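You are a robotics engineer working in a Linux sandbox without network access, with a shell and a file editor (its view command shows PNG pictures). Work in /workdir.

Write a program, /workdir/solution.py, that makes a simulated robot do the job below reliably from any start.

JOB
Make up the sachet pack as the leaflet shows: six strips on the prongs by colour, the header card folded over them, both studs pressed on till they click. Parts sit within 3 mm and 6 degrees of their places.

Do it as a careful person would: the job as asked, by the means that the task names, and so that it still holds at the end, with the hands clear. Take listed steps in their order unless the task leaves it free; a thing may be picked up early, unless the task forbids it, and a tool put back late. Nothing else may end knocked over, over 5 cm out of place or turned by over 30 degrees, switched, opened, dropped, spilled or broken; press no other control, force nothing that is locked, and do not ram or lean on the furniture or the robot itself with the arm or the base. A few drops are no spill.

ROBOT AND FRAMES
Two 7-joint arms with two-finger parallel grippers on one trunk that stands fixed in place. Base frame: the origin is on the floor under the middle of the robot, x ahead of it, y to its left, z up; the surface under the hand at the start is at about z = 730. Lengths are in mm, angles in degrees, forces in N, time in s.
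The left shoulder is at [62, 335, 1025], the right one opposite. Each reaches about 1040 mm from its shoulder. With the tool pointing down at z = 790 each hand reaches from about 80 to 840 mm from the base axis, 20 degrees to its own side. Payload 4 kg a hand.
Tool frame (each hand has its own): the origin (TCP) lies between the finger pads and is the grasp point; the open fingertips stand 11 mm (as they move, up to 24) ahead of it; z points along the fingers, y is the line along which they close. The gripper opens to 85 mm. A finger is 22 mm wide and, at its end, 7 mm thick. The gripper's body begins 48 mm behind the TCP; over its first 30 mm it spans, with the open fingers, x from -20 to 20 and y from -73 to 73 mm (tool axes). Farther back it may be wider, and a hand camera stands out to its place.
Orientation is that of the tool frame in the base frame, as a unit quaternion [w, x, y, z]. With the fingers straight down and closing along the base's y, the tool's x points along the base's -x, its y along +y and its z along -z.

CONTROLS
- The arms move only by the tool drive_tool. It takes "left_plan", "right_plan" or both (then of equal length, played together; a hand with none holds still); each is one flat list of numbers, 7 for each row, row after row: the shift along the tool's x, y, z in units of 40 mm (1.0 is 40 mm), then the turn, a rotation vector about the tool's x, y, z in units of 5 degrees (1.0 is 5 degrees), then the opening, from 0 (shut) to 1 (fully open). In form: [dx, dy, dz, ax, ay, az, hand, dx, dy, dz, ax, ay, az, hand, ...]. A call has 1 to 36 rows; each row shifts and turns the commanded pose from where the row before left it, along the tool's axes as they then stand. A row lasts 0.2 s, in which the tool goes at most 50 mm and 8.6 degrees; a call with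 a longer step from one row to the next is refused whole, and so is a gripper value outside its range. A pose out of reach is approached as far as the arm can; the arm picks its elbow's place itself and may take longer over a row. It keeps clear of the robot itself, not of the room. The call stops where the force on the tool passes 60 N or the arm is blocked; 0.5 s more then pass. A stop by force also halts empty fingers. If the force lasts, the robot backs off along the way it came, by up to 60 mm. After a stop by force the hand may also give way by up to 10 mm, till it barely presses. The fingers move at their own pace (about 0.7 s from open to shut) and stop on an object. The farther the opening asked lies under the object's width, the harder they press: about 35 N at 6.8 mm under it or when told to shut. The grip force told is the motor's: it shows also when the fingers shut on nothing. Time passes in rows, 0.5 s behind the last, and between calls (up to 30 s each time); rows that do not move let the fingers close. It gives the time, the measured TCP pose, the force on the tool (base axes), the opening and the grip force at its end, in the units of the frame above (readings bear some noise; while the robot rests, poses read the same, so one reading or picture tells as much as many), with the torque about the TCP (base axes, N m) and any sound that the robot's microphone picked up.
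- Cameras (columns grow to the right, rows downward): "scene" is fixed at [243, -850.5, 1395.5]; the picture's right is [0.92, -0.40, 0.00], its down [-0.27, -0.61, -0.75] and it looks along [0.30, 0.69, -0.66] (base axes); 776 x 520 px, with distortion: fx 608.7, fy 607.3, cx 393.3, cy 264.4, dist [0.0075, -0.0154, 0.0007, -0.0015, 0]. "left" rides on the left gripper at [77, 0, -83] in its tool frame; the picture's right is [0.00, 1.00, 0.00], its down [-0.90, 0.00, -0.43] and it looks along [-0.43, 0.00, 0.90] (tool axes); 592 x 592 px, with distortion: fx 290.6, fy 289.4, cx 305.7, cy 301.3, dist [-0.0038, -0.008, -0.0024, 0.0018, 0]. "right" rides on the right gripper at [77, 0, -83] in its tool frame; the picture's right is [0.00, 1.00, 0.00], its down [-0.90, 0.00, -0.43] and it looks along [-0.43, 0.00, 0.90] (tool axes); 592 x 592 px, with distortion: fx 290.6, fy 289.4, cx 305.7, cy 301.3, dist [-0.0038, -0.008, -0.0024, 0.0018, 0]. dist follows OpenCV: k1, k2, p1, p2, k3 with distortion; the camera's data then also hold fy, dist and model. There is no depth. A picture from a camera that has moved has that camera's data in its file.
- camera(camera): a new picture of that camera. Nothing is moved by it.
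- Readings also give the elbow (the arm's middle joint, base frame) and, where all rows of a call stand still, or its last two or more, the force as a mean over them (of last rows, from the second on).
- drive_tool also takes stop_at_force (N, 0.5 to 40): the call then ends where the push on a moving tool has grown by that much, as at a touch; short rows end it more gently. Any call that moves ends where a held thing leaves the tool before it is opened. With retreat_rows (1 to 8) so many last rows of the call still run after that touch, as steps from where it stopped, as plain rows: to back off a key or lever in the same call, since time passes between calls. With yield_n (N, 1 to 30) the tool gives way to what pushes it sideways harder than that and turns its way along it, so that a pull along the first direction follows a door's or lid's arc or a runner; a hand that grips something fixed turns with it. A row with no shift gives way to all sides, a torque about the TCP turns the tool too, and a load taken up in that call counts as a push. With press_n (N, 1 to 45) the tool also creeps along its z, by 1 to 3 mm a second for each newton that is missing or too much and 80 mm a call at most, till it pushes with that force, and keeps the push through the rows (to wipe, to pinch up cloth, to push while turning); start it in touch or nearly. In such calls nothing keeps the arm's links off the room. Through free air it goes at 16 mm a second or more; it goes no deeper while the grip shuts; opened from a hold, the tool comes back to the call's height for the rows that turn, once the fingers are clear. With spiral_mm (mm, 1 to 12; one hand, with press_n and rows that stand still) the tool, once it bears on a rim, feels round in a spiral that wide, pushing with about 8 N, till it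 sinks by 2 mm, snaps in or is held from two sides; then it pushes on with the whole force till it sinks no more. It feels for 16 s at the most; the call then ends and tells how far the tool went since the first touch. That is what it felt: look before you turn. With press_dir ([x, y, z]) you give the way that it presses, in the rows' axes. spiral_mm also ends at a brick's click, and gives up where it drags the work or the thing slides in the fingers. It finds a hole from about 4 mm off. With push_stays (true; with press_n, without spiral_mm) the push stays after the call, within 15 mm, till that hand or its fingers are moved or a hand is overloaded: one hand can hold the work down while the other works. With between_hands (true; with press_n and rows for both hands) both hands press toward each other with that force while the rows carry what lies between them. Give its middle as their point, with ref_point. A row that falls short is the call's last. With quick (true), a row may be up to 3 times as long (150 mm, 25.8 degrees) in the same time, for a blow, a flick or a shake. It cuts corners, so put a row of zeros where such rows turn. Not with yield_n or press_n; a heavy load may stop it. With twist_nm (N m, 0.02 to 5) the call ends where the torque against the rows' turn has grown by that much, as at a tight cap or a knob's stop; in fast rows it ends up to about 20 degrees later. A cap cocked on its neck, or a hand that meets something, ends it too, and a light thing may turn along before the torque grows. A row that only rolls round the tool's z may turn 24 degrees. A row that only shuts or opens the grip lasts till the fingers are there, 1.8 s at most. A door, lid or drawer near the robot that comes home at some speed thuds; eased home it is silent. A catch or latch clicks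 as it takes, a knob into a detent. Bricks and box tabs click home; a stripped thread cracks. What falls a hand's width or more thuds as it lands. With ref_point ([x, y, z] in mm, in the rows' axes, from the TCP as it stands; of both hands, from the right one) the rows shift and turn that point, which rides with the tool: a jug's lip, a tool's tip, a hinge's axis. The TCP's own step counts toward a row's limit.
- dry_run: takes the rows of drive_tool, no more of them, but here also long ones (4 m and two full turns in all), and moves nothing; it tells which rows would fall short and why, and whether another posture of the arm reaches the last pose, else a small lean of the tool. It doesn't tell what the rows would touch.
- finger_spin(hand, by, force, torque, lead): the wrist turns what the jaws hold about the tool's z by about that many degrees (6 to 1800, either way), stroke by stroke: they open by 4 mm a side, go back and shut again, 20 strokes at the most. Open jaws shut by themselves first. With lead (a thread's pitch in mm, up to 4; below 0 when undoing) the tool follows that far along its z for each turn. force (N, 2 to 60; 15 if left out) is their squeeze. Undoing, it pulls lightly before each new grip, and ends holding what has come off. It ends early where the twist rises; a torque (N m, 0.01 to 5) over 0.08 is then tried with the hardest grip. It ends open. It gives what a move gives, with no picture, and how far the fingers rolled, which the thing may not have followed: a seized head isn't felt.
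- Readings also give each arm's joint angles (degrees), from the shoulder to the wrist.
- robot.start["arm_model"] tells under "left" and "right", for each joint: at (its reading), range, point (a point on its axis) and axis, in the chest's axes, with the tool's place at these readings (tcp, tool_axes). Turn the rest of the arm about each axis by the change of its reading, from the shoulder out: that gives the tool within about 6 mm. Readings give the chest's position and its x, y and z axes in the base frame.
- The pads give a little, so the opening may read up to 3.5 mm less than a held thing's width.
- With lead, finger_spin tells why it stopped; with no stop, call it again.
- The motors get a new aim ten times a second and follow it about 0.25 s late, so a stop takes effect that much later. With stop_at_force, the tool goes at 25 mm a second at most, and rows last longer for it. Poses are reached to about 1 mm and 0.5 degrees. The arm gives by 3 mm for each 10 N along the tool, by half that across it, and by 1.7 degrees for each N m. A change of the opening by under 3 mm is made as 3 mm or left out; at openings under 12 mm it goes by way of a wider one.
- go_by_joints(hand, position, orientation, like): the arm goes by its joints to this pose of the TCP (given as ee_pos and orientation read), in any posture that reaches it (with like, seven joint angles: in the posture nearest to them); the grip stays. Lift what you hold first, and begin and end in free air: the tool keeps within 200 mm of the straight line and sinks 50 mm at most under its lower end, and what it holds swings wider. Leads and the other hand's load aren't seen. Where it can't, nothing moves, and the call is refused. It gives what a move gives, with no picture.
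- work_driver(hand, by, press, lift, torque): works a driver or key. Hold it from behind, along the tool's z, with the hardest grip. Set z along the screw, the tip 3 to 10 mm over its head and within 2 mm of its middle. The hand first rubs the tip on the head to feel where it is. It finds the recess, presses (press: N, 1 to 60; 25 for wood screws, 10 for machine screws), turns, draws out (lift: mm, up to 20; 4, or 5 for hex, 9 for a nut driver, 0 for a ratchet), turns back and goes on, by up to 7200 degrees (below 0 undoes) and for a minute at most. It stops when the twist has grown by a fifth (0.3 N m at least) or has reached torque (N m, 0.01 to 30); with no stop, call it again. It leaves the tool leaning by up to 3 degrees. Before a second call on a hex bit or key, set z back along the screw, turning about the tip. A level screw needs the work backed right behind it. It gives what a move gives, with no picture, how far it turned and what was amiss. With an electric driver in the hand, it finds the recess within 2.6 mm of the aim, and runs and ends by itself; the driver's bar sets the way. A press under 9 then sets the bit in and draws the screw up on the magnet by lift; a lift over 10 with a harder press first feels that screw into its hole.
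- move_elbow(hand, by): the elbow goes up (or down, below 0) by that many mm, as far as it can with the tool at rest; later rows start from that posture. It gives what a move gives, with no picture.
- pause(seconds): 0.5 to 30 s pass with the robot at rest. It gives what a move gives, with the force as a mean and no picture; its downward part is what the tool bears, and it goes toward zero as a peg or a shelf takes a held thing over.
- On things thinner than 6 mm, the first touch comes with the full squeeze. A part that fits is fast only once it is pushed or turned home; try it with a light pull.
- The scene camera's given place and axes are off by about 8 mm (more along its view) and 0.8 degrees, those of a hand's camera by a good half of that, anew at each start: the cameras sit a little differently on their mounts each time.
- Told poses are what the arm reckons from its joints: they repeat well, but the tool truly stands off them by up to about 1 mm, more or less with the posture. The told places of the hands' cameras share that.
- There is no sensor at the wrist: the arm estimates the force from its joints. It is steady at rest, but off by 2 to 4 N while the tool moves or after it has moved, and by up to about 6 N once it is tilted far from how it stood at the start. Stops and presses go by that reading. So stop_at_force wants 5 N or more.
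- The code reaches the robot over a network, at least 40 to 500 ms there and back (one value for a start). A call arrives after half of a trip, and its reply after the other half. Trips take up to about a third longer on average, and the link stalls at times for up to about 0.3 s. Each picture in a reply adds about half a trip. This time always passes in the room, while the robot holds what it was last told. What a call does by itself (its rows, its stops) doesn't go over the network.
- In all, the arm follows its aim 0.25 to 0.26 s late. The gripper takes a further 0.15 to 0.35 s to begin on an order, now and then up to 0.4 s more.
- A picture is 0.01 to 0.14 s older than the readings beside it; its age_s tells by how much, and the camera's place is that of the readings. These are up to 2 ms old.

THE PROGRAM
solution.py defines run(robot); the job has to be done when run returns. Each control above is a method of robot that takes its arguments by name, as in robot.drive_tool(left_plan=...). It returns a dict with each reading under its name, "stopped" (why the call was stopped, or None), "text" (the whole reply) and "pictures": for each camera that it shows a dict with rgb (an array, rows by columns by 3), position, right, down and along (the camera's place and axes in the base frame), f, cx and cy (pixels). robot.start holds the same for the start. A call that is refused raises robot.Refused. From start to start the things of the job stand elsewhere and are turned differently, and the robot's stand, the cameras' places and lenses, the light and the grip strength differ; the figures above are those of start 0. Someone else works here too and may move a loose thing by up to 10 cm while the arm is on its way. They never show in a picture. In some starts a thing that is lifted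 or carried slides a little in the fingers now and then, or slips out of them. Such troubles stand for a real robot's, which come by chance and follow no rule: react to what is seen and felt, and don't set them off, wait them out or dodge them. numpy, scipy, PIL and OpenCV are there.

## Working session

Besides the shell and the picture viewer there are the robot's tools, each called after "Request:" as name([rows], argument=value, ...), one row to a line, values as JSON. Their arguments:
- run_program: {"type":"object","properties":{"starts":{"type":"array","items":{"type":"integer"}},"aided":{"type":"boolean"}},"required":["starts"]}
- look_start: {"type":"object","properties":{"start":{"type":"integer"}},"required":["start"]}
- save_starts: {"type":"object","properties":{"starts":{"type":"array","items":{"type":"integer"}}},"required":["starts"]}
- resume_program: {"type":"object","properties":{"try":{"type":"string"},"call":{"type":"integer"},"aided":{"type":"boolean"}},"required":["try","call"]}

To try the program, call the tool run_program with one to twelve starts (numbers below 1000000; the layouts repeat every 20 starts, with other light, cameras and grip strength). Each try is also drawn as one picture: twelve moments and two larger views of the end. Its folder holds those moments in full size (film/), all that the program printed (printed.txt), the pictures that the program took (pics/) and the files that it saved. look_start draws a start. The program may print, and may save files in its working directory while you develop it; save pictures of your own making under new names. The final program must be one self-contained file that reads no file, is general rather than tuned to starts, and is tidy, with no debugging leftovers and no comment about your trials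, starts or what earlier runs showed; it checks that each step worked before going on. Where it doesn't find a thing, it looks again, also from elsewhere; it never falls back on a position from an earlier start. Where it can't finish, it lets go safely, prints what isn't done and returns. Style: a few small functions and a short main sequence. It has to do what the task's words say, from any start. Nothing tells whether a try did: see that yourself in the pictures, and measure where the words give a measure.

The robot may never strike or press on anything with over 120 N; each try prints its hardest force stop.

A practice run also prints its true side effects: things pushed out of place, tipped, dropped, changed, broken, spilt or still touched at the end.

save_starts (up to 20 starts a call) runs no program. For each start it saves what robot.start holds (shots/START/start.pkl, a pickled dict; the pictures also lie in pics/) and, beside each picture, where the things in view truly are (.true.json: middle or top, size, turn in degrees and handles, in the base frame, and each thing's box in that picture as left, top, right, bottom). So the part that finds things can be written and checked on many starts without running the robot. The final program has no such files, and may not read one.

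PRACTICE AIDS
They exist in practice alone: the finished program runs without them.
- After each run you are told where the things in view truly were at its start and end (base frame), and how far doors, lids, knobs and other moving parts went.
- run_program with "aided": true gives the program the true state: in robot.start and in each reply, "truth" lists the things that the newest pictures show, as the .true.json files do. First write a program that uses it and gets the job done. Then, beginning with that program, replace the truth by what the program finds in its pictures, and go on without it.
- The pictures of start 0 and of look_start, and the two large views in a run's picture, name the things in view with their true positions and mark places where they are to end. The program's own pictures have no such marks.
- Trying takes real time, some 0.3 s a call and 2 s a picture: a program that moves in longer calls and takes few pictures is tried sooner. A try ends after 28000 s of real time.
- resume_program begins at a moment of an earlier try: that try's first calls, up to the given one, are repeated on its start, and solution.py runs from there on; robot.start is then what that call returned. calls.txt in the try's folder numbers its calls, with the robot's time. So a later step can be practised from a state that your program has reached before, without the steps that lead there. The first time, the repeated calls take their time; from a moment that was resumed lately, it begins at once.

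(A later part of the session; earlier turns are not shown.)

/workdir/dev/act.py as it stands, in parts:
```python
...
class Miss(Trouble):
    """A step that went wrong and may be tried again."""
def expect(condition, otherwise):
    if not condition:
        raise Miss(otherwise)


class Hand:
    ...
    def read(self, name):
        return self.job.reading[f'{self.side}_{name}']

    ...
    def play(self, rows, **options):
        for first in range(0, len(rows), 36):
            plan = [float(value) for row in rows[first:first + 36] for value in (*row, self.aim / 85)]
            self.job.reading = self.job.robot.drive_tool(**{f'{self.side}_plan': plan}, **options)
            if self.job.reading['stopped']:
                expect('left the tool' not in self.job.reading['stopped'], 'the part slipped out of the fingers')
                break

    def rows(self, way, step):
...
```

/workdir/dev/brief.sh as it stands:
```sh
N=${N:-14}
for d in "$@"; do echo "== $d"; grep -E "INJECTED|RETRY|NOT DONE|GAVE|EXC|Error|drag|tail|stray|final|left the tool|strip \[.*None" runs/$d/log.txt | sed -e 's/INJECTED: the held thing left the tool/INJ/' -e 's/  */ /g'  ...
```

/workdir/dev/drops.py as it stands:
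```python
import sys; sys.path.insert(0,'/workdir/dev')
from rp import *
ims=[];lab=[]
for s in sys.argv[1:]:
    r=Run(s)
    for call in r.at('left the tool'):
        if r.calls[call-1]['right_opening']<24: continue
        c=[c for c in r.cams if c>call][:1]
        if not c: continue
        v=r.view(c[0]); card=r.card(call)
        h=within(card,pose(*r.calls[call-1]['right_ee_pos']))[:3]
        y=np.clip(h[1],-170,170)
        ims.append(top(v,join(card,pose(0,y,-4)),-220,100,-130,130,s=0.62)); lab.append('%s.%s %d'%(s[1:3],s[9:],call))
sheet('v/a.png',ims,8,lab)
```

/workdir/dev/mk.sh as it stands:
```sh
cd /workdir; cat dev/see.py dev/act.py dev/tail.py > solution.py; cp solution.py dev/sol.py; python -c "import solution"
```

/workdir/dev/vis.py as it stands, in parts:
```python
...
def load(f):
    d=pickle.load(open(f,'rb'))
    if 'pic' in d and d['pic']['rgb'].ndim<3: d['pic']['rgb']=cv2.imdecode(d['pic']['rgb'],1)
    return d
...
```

Request:
run_program(starts=[1,2,3,4,5,6], aided=true)

```text
start 1: the program ran to its end; ended at 359 s after 233 calls; force stops 0; side effects: none; picture: runs/026_start1/film.png
truly, at the start (base frame, mm): pepper strip middle [450.0, -105.0, 754.0], turned -90.0 degrees; pepper strip middle [450.0, -423.0, 754.0], turned -90.0 degrees; turmeric strip middle [450.0, -37.0, 754.0], turned -90.0 degrees; turmeric strip middle [450.0, -491.0, 754.0], turned -90.0 degrees; chilli strip middle [450.0, 31.0, 754.0], turned -90.0 degrees; chilli strip middle [450.0, -355.0, 754.0], turned -90.0 degrees; fastener stud middle [545.0, -147.0, 746.0], turned 171.0 degrees; fastener stud middle [542.0, -300.0, 746.0], turned -173.0 degrees; header card middle [476.0, -230.0, 764.0], turned -90.0 degrees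; second sachet of the first chilli strip middle [402.0, 31.0, 754.0], turned to 0.0 degrees (shut -60.0, open 60.0); second sachet of the other chilli strip middle [402.0, -355.0, 754.0], turned to 0.0 degrees (shut -60.0, open 60.0); third sachet of the first chilli strip middle [362.0, 31.0, 754.0], turned to -0.0 degrees (shut -60.0, open 60.0); header card spine middle [501.0, -230.0, 755.0], turned to -0.0 degrees (shut 90.0, open 0.0); third sachet of the other chilli strip middle [362.0, -355.0, 754.0], turned to -0.0 degrees (shut -60.0, open 60.0); header card front middle [526.0, -230.0, 755.0], turned to -0.0 degrees (shut 90.0, open 0.0); second sachet of the other pepper strip middle [402.0, -423.0, 754.0], turned to 0.0 degrees (shut -60.0, open 60.0)
truly, at the end (base frame, mm): pepper strip middle [430.0, -175.0, 742.0], turned -97.0 degrees; pepper strip middle [460.0, -253.0, 762.0], turned -102.0 degrees; turmeric strip middle [450.0, -37.0, 754.0], turned -90.0 degrees; turmeric strip middle [450.0, -491.0, 754.0], turned -90.0 degrees; chilli strip middle [450.0, 31.0, 754.0], turned -90.0 degrees; chilli strip middle [449.0, -359.0, 754.0], turned -91.0 degrees; fastener stud middle [545.0, -147.0, 746.0], turned 171.0 degrees; fastener stud middle [542.0, -300.0, 746.0], turned -173.0 degrees; second sachet of the other pepper strip middle [413.0, -245.0, 757.0], turned to -4.1 degrees (shut -60.0, open 60.0); header card middle [476.0, -230.0, 764.0], turned -90.0 degrees; third sachet of the other pepper strip middle [374.0, -237.0, 754.0], turned to 0.0 degrees (shut -60.0, open 60.0); header card spine middle [501.0, -230.0, 755.0], turned to -0.0 degrees (shut 90.0, open 0.0); header card front middle [526.0, -230.0, 755.0], turned to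 -0.0 degrees (shut 90.0, open 0.0); sachet pack work board middle [405.0, -230.0, 744.0], turned -90.0 degrees; last sachet of the other pepper strip middle [335.0, -231.0, 749.0], turned to 5.3 degrees (shut -60.0, open 60.0); second sachet of the other chilli strip middle [400.0, -358.0, 754.0], turned to 0.0 degrees (shut -60.0, open 60.0)
truly, parts that move: second sachet of the first chilli strip turns from -60 (shut) to 60 (open) degrees: 0 at the start, 0 to 0 on the way, 0 at the end; second sachet of the other chilli strip turns from -60 (shut) to 60 (open) degrees: 0 at the start, -0.2 to 0.4 on the way, 0 at the end; third sachet of the first chilli strip turns from -60 (shut) to 60 (open) degrees: -0 at the start, -0 to -0 on the way, -0 at the end; header card spine turns from 90 (shut) to 0 (open) degrees: -0 at the start, -0 to -0 on the way, -0 at the end; third sachet of the other chilli strip turns from -60 (shut) to 60 (open) degrees: -0 at the start, -0.4 to -0 on the way, -0 at the end; header card front turns from 90 (shut) to 0 (open) degrees: -0 at the start, -0 to -0 on the way, -0 at the end; second sachet of the other pepper strip turns from -60 (shut) to 60 (open) degrees: 0 at the start, -23 to 59 on the way, -4.1 at the end; kitchen scale tare button slides from 0 (shut) to 2 (open) mm: -0 at the start, -0 to -0 on the way, -0 at the end
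Stopped, as the strips did not come into line. Not done: lining up the pepper, the left turmeric strip, the right turmeric strip, lining up the turmeric, the left chilli strip, the right chilli strip, lining up the chilli, the fold with the first stud, the second stud, the last check
retries 18 injected 1

start 2: the program ran to its end; ended at 774 s after 462 calls; force stops 0; side effects: pack turmeric a on the floor; picture: runs/026_start2/film.png
truly, at the start (base frame, mm): pepper strip middle [450.0, -105.0, 754.0], turned -90.0 degrees; pepper strip middle [450.0, -423.0, 754.0], turned -90.0 degrees; turmeric strip middle [450.0, -37.0, 754.0], turned -90.0 degrees; turmeric strip middle [450.0, -491.0, 754.0], turned -90.0 degrees; chilli strip middle [450.0, 31.0, 754.0], turned -90.0 degrees; chilli strip middle [450.0, -355.0, 754.0], turned -90.0 degrees; fastener stud middle [547.0, -106.0, 746.0], turned -56.0 degrees; fastener stud middle [528.0, -307.0, 746.0], turned 30.0 degrees; header card front middle [526.0, -230.0, 755.0], turned to -0.0 degrees (shut 90.0, open 0.0); header card middle [476.0, -230.0, 764.0], turned -90.0 degrees; header card spine middle [501.0, -230.0, 755.0], turned to -0.0 degrees (shut 90.0, open 0.0); second sachet of the other chilli strip middle [402.0, -355.0, 754.0], turned to 0.0 degrees (shut -60.0, open 60.0); second sachet of the other pepper strip middle [402.0, -423.0, 754.0], turned to 0.0 degrees (shut -60.0, open 60.0); sachet pack leaflet middle [739.0, -182.0, 863.0], turned -81.0 degrees; third sachet of the other chilli strip middle [362.0, -355.0, 754.0], turned to -0.0 degrees (shut -60.0, open 60.0); sachet pack work board middle [405.0, -230.0, 744.0], turned -90.0 degrees
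truly, at the end (base frame, mm): pepper strip middle [460.0, -201.0, 758.0], turned -105.0 degrees; pepper strip middle [459.0, -261.0, 762.0], turned -74.0 degrees; turmeric strip middle [146.0, -234.0, 2.0], turned -88.0 degrees; turmeric strip middle [460.0, -205.0, 762.0], turned -90.0 degrees; chilli strip middle [450.0, 31.0, 754.0], turned -90.0 degrees; chilli strip middle [450.0, -355.0, 754.0], turned -90.0 degrees; fastener stud middle [547.0, -106.0, 746.0], turned -56.0 degrees; fastener stud middle [528.0, -307.0, 746.0], turned 30.0 degrees; second sachet of the other turmeric strip middle [412.0, -205.0, 762.0], turned to -0.5 degrees (shut -60.0, open 60.0); header card middle [476.0, -231.0, 764.0], turned -90.0 degrees; second sachet of the other pepper strip middle [413.0, -272.0, 756.0], turned to -4.4 degrees (shut -60.0, open 60.0); second sachet of the first pepper strip middle [414.0, -188.0, 758.0], turned to -0.5 degrees (shut -60.0, open 60.0); third sachet of the other turmeric strip middle [372.0, -205.0, 760.0], turned to 6.6 degrees (shut -60.0, open 60.0); header card spine middle [501.0, -231.0, 755.0], turned to -0.0 degrees (shut 90.0, open 0.0); third sachet of the other pepper strip middle [375.0, -282.0, 751.0], turned to 4.9 degrees (shut -60.0, open 60.0); third sachet of the first pepper strip middle [376.0, -178.0, 755.0], turned to 8.2 degrees (shut -60.0, open 60.0)
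truly, parts that move: header card front turns from 90 (shut) to 0 (open) degrees: -0 at the start, -0 to -0 on the way, -0 at the end; header card spine turns from 90 (shut) to 0 (open) degrees: -0 at the start, -0 to -0 on the way, -0 at the end; second sachet of the other chilli strip turns from -60 (shut) to 60 (open) degrees: 0 at the start, 0 to 0 on the way, 0 at the end; second sachet of the other pepper strip turns from -60 (shut) to 60 (open) degrees: 0 at the start, -4.4 to 59 on the way, -4.4 at the end; third sachet of the other chilli strip turns from -60 (shut) to 60 (open) degrees: -0 at the start, -0 to -0 on the way, -0 at the end; kitchen scale tare button slides from 0 (shut) to 2 (open) mm: -0 at the start, -0 to -0 on the way, -0 at the end; second sachet of the first pepper strip turns from -60 (shut) to 60 (open) degrees: 0 at the start, -3.3 to 58.8 on the way, -0.5 at the end; third sachet of the first pepper strip turns from -60 (shut) to 60 (open) degrees: -0 at the start, -9.5 to 16.6 on the way, 8.2 at the end
Stopped, as a turmeric strip was not found. Not done: the right turmeric strip, lining up the turmeric, the left chilli strip, the right chilli strip, lining up the chilli, the fold with the first stud, the second stud, the last check
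retries 19 injected 2

start 3: the program ran to its end; ended at 719 s after 420 calls; force stops 0; side effects: none; picture: runs/026_start3/film.png
truly, at the start (base frame, mm): pepper strip middle [450.0, -105.0, 754.0], turned -90.0 degrees; pepper strip middle [450.0, -423.0, 754.0], turned -90.0 degrees; turmeric strip middle [450.0, -37.0, 754.0], turned -90.0 degrees; turmeric strip middle [450.0, -491.0, 754.0], turned -90.0 degrees; chilli strip middle [450.0, 31.0, 754.0], turned -90.0 degrees; chilli strip middle [450.0, -355.0, 754.0], turned -90.0 degrees; fastener stud middle [557.0, -64.0, 746.0], turned -53.0 degrees; fastener stud middle [566.0, -301.0, 746.0], turned -44.0 degrees; second sachet of the other chilli strip middle [402.0, -355.0, 754.0], turned to 0.0 degrees (shut -60.0, open 60.0); second sachet of the other pepper strip middle [402.0, -423.0, 754.0], turned to 0.0 degrees (shut -60.0, open 60.0); header card middle [476.0, -230.0, 764.0], turned -90.0 degrees; header card spine middle [501.0, -230.0, 755.0], turned to -0.0 degrees (shut 90.0, open 0.0); third sachet of the other chilli strip middle [362.0, -355.0, 754.0], turned to -0.0 degrees (shut -60.0, open 60.0); header card front middle [526.0, -230.0, 755.0], turned to -0.0 degrees (shut 90.0, open 0.0); third sachet of the other pepper strip middle [362.0, -423.0, 754.0], turned to -0.0 degrees (shut -60.0, open 60.0); second sachet of the other turmeric strip middle [402.0, -491.0, 754.0], turned to 0.0 degrees (shut -60.0, open 60.0)
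truly, at the end (base frame, mm): pepper strip middle [462.0, -204.0, 757.0], turned -90.0 degrees; pepper strip middle [461.0, -255.0, 757.0], turned -91.0 degrees; turmeric strip middle [462.0, -204.0, 761.0], turned -91.0 degrees; turmeric strip middle [461.0, -255.0, 761.0], turned -90.0 degrees; chilli strip middle [461.0, -204.0, 765.0], turned -90.0 degrees; chilli strip middle [460.0, -255.0, 765.0], turned -91.0 degrees; fastener stud middle [480.0, -204.0, 776.0], turned -54.0 degrees; fastener stud middle [480.0, -256.0, 776.0], turned -44.0 degrees; second sachet of the other chilli strip middle [412.0, -254.0, 765.0], turned to 0.0 degrees (shut -60.0, open 60.0); header card front middle [476.0, -230.0, 769.0], turned to 88.0 degrees (shut 90.0, open 0.0); second sachet of the other turmeric strip middle [413.0, -254.0, 761.0], turned to 0.0 degrees (shut -60.0, open 60.0); second sachet of the first chilli strip middle [413.0, -204.0, 765.0], turned to 0.0 degrees (shut -60.0, open 60.0); third sachet of the other chilli strip middle [372.0, -253.0, 765.0], turned to -0.0 degrees (shut -60.0, open 60.0); second sachet of the first turmeric strip middle [413.0, -203.0, 761.0], turned to 0.0 degrees (shut -60.0, open 60.0); second sachet of the other pepper strip middle [413.0, -254.0, 757.0], turned to 0.0 degrees (shut -60.0, open 60.0); third sachet of the other turmeric strip middle [373.0, -254.0, 761.0], turned to -0.0 degrees (shut -60.0, open 60.0)
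truly, parts that move: second sachet of the other chilli strip turns from -60 (shut) to 60 (open) degrees: 0 at the start, -2 to 59 on the way, 0 at the end; second sachet of the other pepper strip turns from -60 (shut) to 60 (open) degrees: 0 at the start, -11.4 to 57.9 on the way, 0 at the end; header card spine turns from 90 (shut) to 0 (open) degrees: -0 at the start, -0 to 97.5 on the way, 91 at the end; third sachet of the other chilli strip turns from -60 (shut) to 60 (open) degrees: -0 at the start, -9.5 to 16.7 on the way, -0 at the end; header card front turns from 90 (shut) to 0 (open) degrees: -0 at the start, -0 to 91.6 on the way, 88 at the end; third sachet of the other pepper strip turns from -60 (shut) to 60 (open) degrees: -0 at the start, -10.2 to 16.1 on the way, 0 at the end; second sachet of the other turmeric strip turns from -60 (shut) to 60 (open) degrees: 0 at the start, -2.9 to 57.5 on the way, 0 at the end; kitchen scale tare button slides from 0 (shut) to 2 (open) mm: -0 at the start, -0 to -0 on the way, -0 at the end
retries 9 injected 4

start 4: the program ran to its end; ended at 411 s after 242 calls; force stops 0; side effects: none; picture: runs/026_start4/film.png
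truly, at the start (base frame, mm): pepper strip middle [450.0, -55.0, 754.0], turned -90.0 degrees; pepper strip middle [450.0, -373.0, 754.0], turned -90.0 degrees; turmeric strip middle [450.0, 13.0, 754.0], turned -90.0 degrees; turmeric strip middle [450.0, -441.0, 754.0], turned -90.0 degrees; chilli strip middle [450.0, 81.0, 754.0], turned -90.0 degrees; chilli strip middle [450.0, -305.0, 754.0], turned -90.0 degrees; fastener stud middle [530.0, -61.0, 746.0], turned 168.0 degrees; fastener stud middle [563.0, -294.0, 746.0], turned 14.0 degrees; second sachet of the first chilli strip middle [402.0, 81.0, 754.0], turned to 0.0 degrees (shut -60.0, open 60.0); second sachet of the first turmeric strip middle [402.0, 13.0, 754.0], turned to 0.0 degrees (shut -60.0, open 60.0); third sachet of the first chilli strip middle [362.0, 81.0, 754.0], turned to -0.0 degrees (shut -60.0, open 60.0); third sachet of the first turmeric strip middle [362.0, 13.0, 754.0], turned to -0.0 degrees (shut -60.0, open 60.0); last sachet of the first chilli strip middle [322.0, 81.0, 754.0], turned to 0.0 degrees (shut -60.0, open 60.0); second sachet of the first pepper strip middle [402.0, -55.0, 754.0], turned to 0.0 degrees (shut -60.0, open 60.0); header card middle [476.0, -180.0, 764.0], turned -90.0 degrees; last sachet of the first turmeric strip middle [322.0, 13.0, 754.0], turned to 0.0 degrees (shut -60.0, open 60.0)
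truly, at the end (base frame, mm): pepper strip middle [464.0, -152.0, 763.0], turned -116.0 degrees; pepper strip middle [479.0, -206.0, 761.0], turned -95.0 degrees; turmeric strip middle [450.0, 13.0, 754.0], turned -90.0 degrees; turmeric strip middle [450.0, -441.0, 754.0], turned -90.0 degrees; chilli strip middle [450.0, 81.0, 754.0], turned -90.0 degrees; chilli strip middle [450.0, -305.0, 754.0], turned -90.0 degrees; fastener stud middle [530.0, -61.0, 746.0], turned 168.0 degrees; fastener stud middle [563.0, -294.0, 746.0], turned 14.0 degrees; second sachet of the other pepper strip middle [431.0, -202.0, 758.0], turned to -3.1 degrees (shut -60.0, open 60.0); header card middle [487.0, -185.0, 768.0], turned -71.0 degrees; third sachet of the other pepper strip middle [391.0, -198.0, 757.0], turned to -1.8 degrees (shut -60.0, open 60.0); second sachet of the other chilli strip middle [402.0, -305.0, 754.0], turned to 0.0 degrees (shut -60.0, open 60.0); last sachet of the other pepper strip middle [351.0, -195.0, 757.0], turned to 0.0 degrees (shut -60.0, open 60.0); third sachet of the other chilli strip middle [362.0, -305.0, 754.0], turned to -0.0 degrees (shut -60.0, open 60.0); header card spine middle [511.0, -178.0, 759.0], turned to -0.0 degrees (shut 90.0, open 0.0); second sachet of the first pepper strip middle [420.0, -135.0, 754.0], turned to -1.9 degrees (shut -60.0, open 60.0)
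truly, parts that move: second sachet of the first chilli strip turns from -60 (shut) to 60 (open) degrees: 0 at the start, 0 to 0 on the way, 0 at the end; second sachet of the first turmeric strip turns from -60 (shut) to 60 (open) degrees: 0 at the start, 0 to 0 on the way, 0 at the end; third sachet of the first chilli strip turns from -60 (shut) to 60 (open) degrees: -0 at the start, -0 to -0 on the way, -0 at the end; third sachet of the first turmeric strip turns from -60 (shut) to 60 (open) degrees: -0 at the start, -0 to -0 on the way, -0 at the end; last sachet of the first chilli strip turns from -60 (shut) to 60 (open) degrees: 0 at the start, 0 to 0 on the way, 0 at the end; second sachet of the first pepper strip turns from -60 (shut) to 60 (open) degrees: 0 at the start, -9.1 to 57.6 on the way, -1.9 at the end; last sachet of the first turmeric strip turns from -60 (shut) to 60 (open) degrees: 0 at the start, 0 to 0 on the way, 0 at the end; kitchen scale tare button slides from 0 (shut) to 2 (open) mm: -0 at the start, -0 to -0 on the way, -0 at the end
Stopped, as the strips did not come into line. Not done: lining up the pepper, the left turmeric strip, the right turmeric strip, lining up the turmeric, the left chilli strip, the right chilli strip, lining up the chilli, the fold with the first stud, the second stud, the last check
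retries 19 injected 2

start 5: the program ran to its end; ended at 920 s after 439 calls; force stops 0; side effects: none; picture: runs/026_start5/film.png
truly, at the start (base frame, mm): pepper strip middle [450.0, -55.0, 754.0], turned -90.0 degrees; pepper strip middle [450.0, -373.0, 754.0], turned -90.0 degrees; turmeric strip middle [450.0, 13.0, 754.0], turned -90.0 degrees; turmeric strip middle [450.0, -441.0, 754.0], turned -90.0 degrees; chilli strip middle [450.0, 81.0, 754.0], turned -90.0 degrees; chilli strip middle [450.0, -305.0, 754.0], turned -90.0 degrees; fastener stud middle [577.0, -22.0, 746.0], turned 102.0 degrees; fastener stud middle [495.0, -255.0, 746.0], turned 151.0 degrees; second sachet of the first chilli strip middle [402.0, 81.0, 754.0], turned to 0.0 degrees (shut -60.0, open 60.0); third sachet of the first chilli strip middle [362.0, 81.0, 754.0], turned to -0.0 degrees (shut -60.0, open 60.0); header card middle [476.0, -180.0, 764.0], turned -90.0 degrees; second sachet of the first turmeric strip middle [402.0, 13.0, 754.0], turned to 0.0 degrees (shut -60.0, open 60.0); header card spine middle [501.0, -180.0, 755.0], turned to -0.0 degrees (shut 90.0, open 0.0); last sachet of the first chilli strip middle [322.0, 81.0, 754.0], turned to 0.0 degrees (shut -60.0, open 60.0); third sachet of the first turmeric strip middle [362.0, 13.0, 754.0], turned to -0.0 degrees (shut -60.0, open 60.0); header card front middle [526.0, -180.0, 755.0], turned to -0.0 degrees (shut 90.0, open 0.0)
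truly, at the end (base frame, mm): pepper strip middle [460.0, -150.0, 762.0], turned -107.0 degrees; pepper strip middle [460.0, -210.0, 761.0], turned 107.0 degrees; turmeric strip middle [461.0, -146.0, 765.0], turned -117.0 degrees; turmeric strip middle [462.0, -215.0, 764.0], turned -61.0 degrees; chilli strip middle [295.0, -226.0, 754.0], turned 162.0 degrees; chilli strip middle [447.0, -258.0, 742.0], turned -87.0 degrees; fastener stud middle [577.0, -22.0, 746.0], turned 102.0 degrees; fastener stud middle [495.0, -255.0, 746.0], turned 151.0 degrees; second sachet of the other turmeric strip middle [420.0, -237.0, 756.0], turned to -1.8 degrees (shut -60.0, open 60.0); second sachet of the other pepper strip middle [414.0, -223.0, 756.0], turned to 2.1 degrees (shut -60.0, open 60.0); header card middle [476.0, -180.0, 764.0], turned -90.0 degrees; third sachet of the other turmeric strip middle [384.0, -254.0, 751.0], turned to -1.2 degrees (shut -60.0, open 60.0); third sachet of the other pepper strip middle [375.0, -233.0, 752.0], turned to -1.7 degrees (shut -60.0, open 60.0); second sachet of the other chilli strip middle [399.0, -261.0, 742.0], turned to 0.0 degrees (shut -60.0, open 60.0); header card spine middle [501.0, -180.0, 755.0], turned to 0.1 degrees (shut 90.0, open 0.0); last sachet of the other turmeric strip middle [349.0, -273.0, 747.0], turned to -1.8 degrees (shut -60.0, open 60.0)
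truly, parts that move: second sachet of the first chilli strip turns from -60 (shut) to 60 (open) degrees: 0 at the start, -15.5 to 57.5 on the way, 16.2 at the end; third sachet of the first chilli strip turns from -60 (shut) to 60 (open) degrees: -0 at the start, -1.2 to 18 on the way, 3.2 at the end; second sachet of the first turmeric strip turns from -60 (shut) to 60 (open) degrees: 0 at the start, -17.4 to 59 on the way, -1.2 at the end; header card spine turns from 90 (shut) to 0 (open) degrees: -0 at the start, -0 to 0.1 on the way, 0.1 at the end; last sachet of the first chilli strip turns from -60 (shut) to 60 (open) degrees: 0 at the start, -3.3 to 60 on the way, -0 at the end; third sachet of the first turmeric strip turns from -60 (shut) to 60 (open) degrees: -0 at the start, -9.4 to 16.6 on the way, -0.2 at the end; header card front turns from 90 (shut) to 0 (open) degrees: -0 at the start, -0 to -0 on the way, -0 at the end; kitchen scale tare button slides from 0 (shut) to 2 (open) mm: -0 at the start, -0 to -0 on the way, -0 at the end
Stopped, as the fingers did not get the strip. Not done: the left chilli strip, the right chilli strip, lining up the chilli, the fold with the first stud, the second stud, the last check
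retries 18 injected 3

start 6: the program ran to its end; ended at 518 s after 328 calls; force stops 0; side effects: none; picture: runs/026_start6/film.png
truly, at the start (base frame, mm): pepper strip middle [450.0, -105.0, 754.0], turned -90.0 degrees; pepper strip middle [450.0, -423.0, 754.0], turned -90.0 degrees; turmeric strip middle [450.0, -37.0, 754.0], turned -90.0 degrees; turmeric strip middle [450.0, -491.0, 754.0], turned -90.0 degrees; chilli strip middle [450.0, 31.0, 754.0], turned -90.0 degrees; chilli strip middle [450.0, -355.0, 754.0], turned -90.0 degrees; fastener stud middle [546.0, -60.0, 746.0], turned 156.0 degrees; fastener stud middle [509.0, -355.0, 746.0], turned -103.0 degrees; second sachet of the first chilli strip middle [402.0, 31.0, 754.0], turned to 0.0 degrees (shut -60.0, open 60.0); third sachet of the first chilli strip middle [362.0, 31.0, 754.0], turned to -0.0 degrees (shut -60.0, open 60.0); header card middle [476.0, -230.0, 764.0], turned -90.0 degrees; second sachet of the first turmeric strip middle [402.0, -37.0, 754.0], turned to 0.0 degrees (shut -60.0, open 60.0); kitchen scale tare button middle [564.0, 395.0, 779.0], slid to -0.0 (shut 0.0, open 2.0); header card spine middle [501.0, -230.0, 755.0], turned to -0.0 degrees (shut 90.0, open 0.0); last sachet of the first chilli strip middle [322.0, 31.0, 754.0], turned to 0.0 degrees (shut -60.0, open 60.0); header card front middle [526.0, -230.0, 755.0], turned to -0.0 degrees (shut 90.0, open 0.0)
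truly, at the end (base frame, mm): pepper strip middle [460.0, -205.0, 757.0], turned -90.0 degrees; pepper strip middle [461.0, -257.0, 757.0], turned 90.0 degrees; turmeric strip middle [462.0, -205.0, 761.0], turned -90.0 degrees; turmeric strip middle [461.0, -257.0, 761.0], turned -90.0 degrees; chilli strip middle [462.0, -205.0, 765.0], turned -90.0 degrees; chilli strip middle [461.0, -257.0, 765.0], turned -90.0 degrees; fastener stud middle [480.0, -204.0, 776.0], turned 156.0 degrees; fastener stud middle [480.0, -256.0, 776.0], turned -102.0 degrees; second sachet of the other chilli strip middle [413.0, -257.0, 765.0], turned to 0.0 degrees (shut -60.0, open 60.0); header card front middle [477.0, -230.0, 769.0], turned to 92.3 degrees (shut 90.0, open 0.0); second sachet of the first chilli strip middle [413.0, -205.0, 765.0], turned to 0.0 degrees (shut -60.0, open 60.0); second sachet of the other turmeric strip middle [413.0, -257.0, 761.0], turned to 0.0 degrees (shut -60.0, open 60.0); third sachet of the other chilli strip middle [373.0, -257.0, 765.0], turned to -0.0 degrees (shut -60.0, open 60.0); second sachet of the first turmeric strip middle [413.0, -205.0, 761.0], turned to 0.0 degrees (shut -60.0, open 60.0); second sachet of the other pepper strip middle [412.0, -257.0, 757.0], turned to -0.0 degrees (shut -60.0, open 60.0); third sachet of the first chilli strip middle [373.0, -205.0, 765.0], turned to -0.0 degrees (shut -60.0, open 60.0)
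truly, parts that move: second sachet of the first chilli strip turns from -60 (shut) to 60 (open) degrees: 0 at the start, -5.8 to 59.1 on the way, 0 at the end; third sachet of the first chilli strip turns from -60 (shut) to 60 (open) degrees: -0 at the start, -9.8 to 16.8 on the way, -0 at the end; second sachet of the first turmeric strip turns from -60 (shut) to 60 (open) degrees: 0 at the start, -4.9 to 58.4 on the way, 0 at the end; kitchen scale tare button slides from 0 (shut) to 2 (open) mm: -0 at the start, -0 to -0 on the way, -0 at the end; header card spine turns from 90 (shut) to 0 (open) degrees: -0 at the start, -0 to 97.5 on the way, 86.8 at the end; last sachet of the first chilli strip turns from -60 (shut) to 60 (open) degrees: 0 at the start, 0 to 3.4 on the way, 3.3 at the end; header card front turns from 90 (shut) to 0 (open) degrees: -0 at the start, -0 to 98.5 on the way, 92.3 at the end; second sachet of the other chilli strip turns from -60 (shut) to 60 (open) degrees: 0 at the start, -0.6 to 58.9 on the way, 0 at the end
retries 5 injected 1
```

```bash
cd /workdir && N=22 sh dev/brief.sh 026_start1 026_start2 026_start4 026_start5; python dev/drops.py 026_start1 026_start2 026_start3 026_start4 026_start5 026_start6
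```

```text
== 026_start1
56 *  INJ [374, -255, 907]|65 strip [ -7 -0 5 -0 -15 -0 ] 0 None|68 drag [ -7 -0 5 -0 -15 -0 ] 13 [-68 -0 0 -0 0 0 ]|74 tail 9 30.00|81 - fingers did not get the strip|96 drag [-37 -83 -13 0 0 0 ] 13 [ 48 -86 0 0 0 0]|97 - fingers did not get the strip|124 - strips did not come into line|231 NOT DONE the strips did not come into line
== 026_start2
90 *  INJ [437, -37, 906]|114 stray [-40 180 0 0 0 0] 26 4.00|119 RETRY a turmeric strip does not lie flat|135 * [] INJ [447, -203, 814]|144 strip [ -2 0 9 -0 -15 -6] 0 None|147 drag [ -2 0 9 -0 -15 -6] 13 [-68 0 0 -0 0 0 ]|153 tail 8 30.00|155 * [] stopped in row 3 : the held thing left the tool [309, -188, 906]|206 RETRY a turmeric strip was not found|460 NOT DONE a turmeric strip was not found
== 026_start4
57 *  INJ [384, -206, 878]|66 strip [-14 -1 1 -0 -14 0 ] 0 None|69 drag [-14 -1 1 -0 -14 0 ] 12 [-68 -1 0 -0 0 0 ]|74 tail 9 30.00|75 * [] INJ [263, -177, 882]|84 strip [-67 0 -13 0 0 0 ] 1 None|88 tail 9 30.00|94 - fingers did not get the strip|109 drag [-52 85 -10 -0 -0 -6] 12 [48 86 0 0 0 0]|111 - fingers did not get the strip|139 - strips did not come into line|240 NOT DONE the strips did not come into line
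== 026_start5
57 * [] INJ [397, -269, 907]|81 stray [ -56 -162 0 10 0 0] 26 4.00|86 RETRY a pepper strip does not lie flat|135 * [] INJ [437, -154, 826]|215 stray [ -96 -112 0 0 0 0] 25 4.00|220 RETRY a chilli strip does not lie flat|236 *  INJ [436, -154, 830]|245 strip [-14 1 12 -1 -10 37] 0 None|248 drag [-14 1 12 -1 -10 37] 29 [-68 1 0 -1 0 0 ]|253 tail 9 26.60|253 - fingers did not get the strip|260 strip [-23 -0 1 -0 -12 -0] 0 None|263 drag [-23 -0 1 -0 -12 -0] 12 [-68 -0 0 -0 0 0 ]|268 tail 9 29.90|270 * [] stopped in row 3 : the held thing left the tool [315, -227, 906]|282 drag [-170 -15 10 71 -12 -1] 15 [-178 -39 0 71 0 0 ]|283 - fingers did not get the strip|296 drag [-173 -22 8 72 -15 -1] 15 [-181 -46 0 72 0 0 ]|297 - fingers did not get the strip|310 drag [-175 -24 7 72 -17 -1] 17 [-182 -48 0 72 0 0 ]|311 - fingers did not get the strip|324 drag [-175 -24 7 72 -16 -0] 14 [-182 -48 0 72 0 0 ]
```

View /workdir/v/a.png

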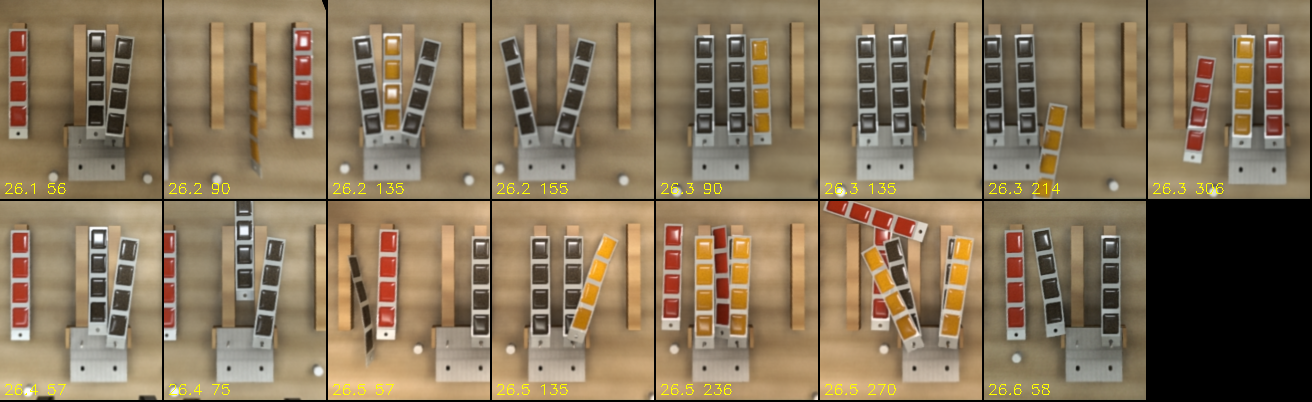

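```bash
cd /workdir && python - <<'E'
import sys,glob,os; sys.path.insert(0,'dev')
from rp import *
for d in sorted(glob.glob('runs/0[012]*_start*')):
    if not os.path.exists(d+'/calls.pkl'): continue
    try: calls=pickle.load(open(d+'/calls.pkl','rb'))
    except Exception: continue
    for i,c in enumerate(calls):
        st=c.get('stopped') or ''
        if 'left the tool' in st and ('INJ' not in st or '026' in d):
            k=i-1
            while 'right_opening' not in calls[k]: k-=1
            n=[x for x in calls[i+1:i+3] if 'right_ee_pos' in x][:1]
            print(d[5:],i+1,'INJ' if 'INJ' in st else st[11:17],'before',calls[k]['right_opening'],'after',c['right_opening'],np.round(c['right_ee_pos']),'next',np.round(n[0]['right_ee_pos']) if n else '', (n[0]['stopped'] or '')[:14] if n else '')
E
```

```text
013_start21 52 row 4  before 30.0 after 26.6 [ 435. -422.  862.] next  
015_start28 122 row 5  before 30.0 after 26.9 [409. -67. 916.] next [410. -68. 916.] 
015_start42 57 row 6  before 29.9 after 26.8 [ 436. -424.  914.] next [ 436. -424.  914.] 
015_start42 113 row 4  before 29.9 after 27.5 [ 416. -411.  915.] next [ 416. -411.  915.] 
018_start21 101 row 4  before 30.0 after 27.4 [ 414. -413.  915.] next [ 414. -413. 1051.] 
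018_start42 79 row 8  before 29.9 after 27.3 [ 374. -204.  915.] next [ 374. -204. 1050.] 
018_start42 145 row 10 before 29.9 after 27.3 [ 376. -256.  915.] next [ 375. -256. 1050.] 
020_start4 160 row 6  before 30.0 after 26.9 [ 397. -103.  889.] next [ 397. -103. 1050.] 
020_start5 175 row 4  before 29.9 after 27.7 [417.   0. 907.] next [ 417.   -0. 1050.] 
020_start5 189 row 6  before 29.9 after 26.3 [490.  38. 899.] next [ 490.   37. 1050.] 
021_start116 235 row 5  before 14.8 after 0.0 [ 498. -266.  822.] next [ 498. -267. 1050.] 
024_start4 119 row 1  before 0.0 after 0.0 [ 403. -368.  792.] next  
025_start4 248 row 5  before 30.0 after 26.9 [ 413. -199.  907.] next [ 430. -250. 1050.] 
025_start4 272 row 3  before 29.1 after 26.9 [ 316. -150.  907.] next [ 430. -250. 1050.] 
025_start6 176 row 1  before 32.3 after 36.7 [ 458. -197.  782.] next [ 458. -197.  783.] stopped in row
026_start1 56 INJ before 30.0 after 31.8 [ 375. -256.  908.] next [ 375. -255.  768.] stopped in row
026_start2 90 INJ before 30.0 after 32.3 [438. -38. 907.] next [438. -38. 765.] 
026_start2 135 INJ before 30.0 after 31.3 [ 448. -204.  815.] next [ 449. -204.  786.] stopped in row
026_start2 155 row 3  before 30.0 after 25.6 [ 309. -188.  906.] next [ 430. -250. 1050.] 
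026_start3 90 INJ before 30.0 after 31.3 [ 375. -202.  907.] next [ 375. -202.  782.] stopped in row
026_start3 135 INJ before 30.0 after 32.4 [ 374. -202.  906.] next [ 374. -203.  764.] 
026_start3 214 INJ before 30.0 after 32.1 [ 488. -142.  907.] next [ 490. -142.  768.] 
026_start3 306 INJ before 30.0 after 32.1 [ 386. -274.  907.] next [ 387. -274.  787.] stopped in row
026_start4 57 INJ before 30.0 after 32.5 [ 384. -206.  878.] next [ 384. -206.  767.] stopped in row
026_start4 75 INJ before 30.0 after 31.6 [ 263. -178.  883.] next [ 262. -178.  768.] stopped in row
026_start5 57 INJ before 29.9 after 32.4 [ 398. -270.  907.] next [ 398. -267.  766.] 
026_start5 135 INJ before 29.9 after 32.4 [ 437. -154.  827.] next [ 436. -154.  786.] stopped in row
026_start5 236 INJ before 29.9 after 32.4 [ 436. -154.  830.] next [ 436. -154.  785.] stopped in row
026_start5 270 row 3  before 29.9 after 26.3 [ 315. -227.  906.] next [ 430. -250. 1050.] 
026_start6 58 INJ before 29.9 after 31.2 [ 382. -277.  906.] next [ 382. -277.  779.] stopped in row
```

```bash
cd /workdir && python - <<'E'
s=open('dev/act.py').read()
old="""            if self.job.reading['stopped']:
                expect('left the tool' not in self.job.reading['stopped'], 'the part slipped out of the fingers')
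                break
"""
new="""            if 'left the tool' in (self.job.reading['stopped'] or ''):
                self.aim = min(self.read('opening') + 5, 85)
                raise Miss('the part slipped out of the fingers')
            if self.job.reading['stopped']:
                break
"""
assert old in s
s=s.replace(old,new)
open('dev/act.py','w').write(s)
E
sed -i 's/^INJECT = .*/INJECT = dict(strip=0.4, stud=0.0)/' dev/tail.py && sh dev/mk.sh
```

```text
(no output)
```

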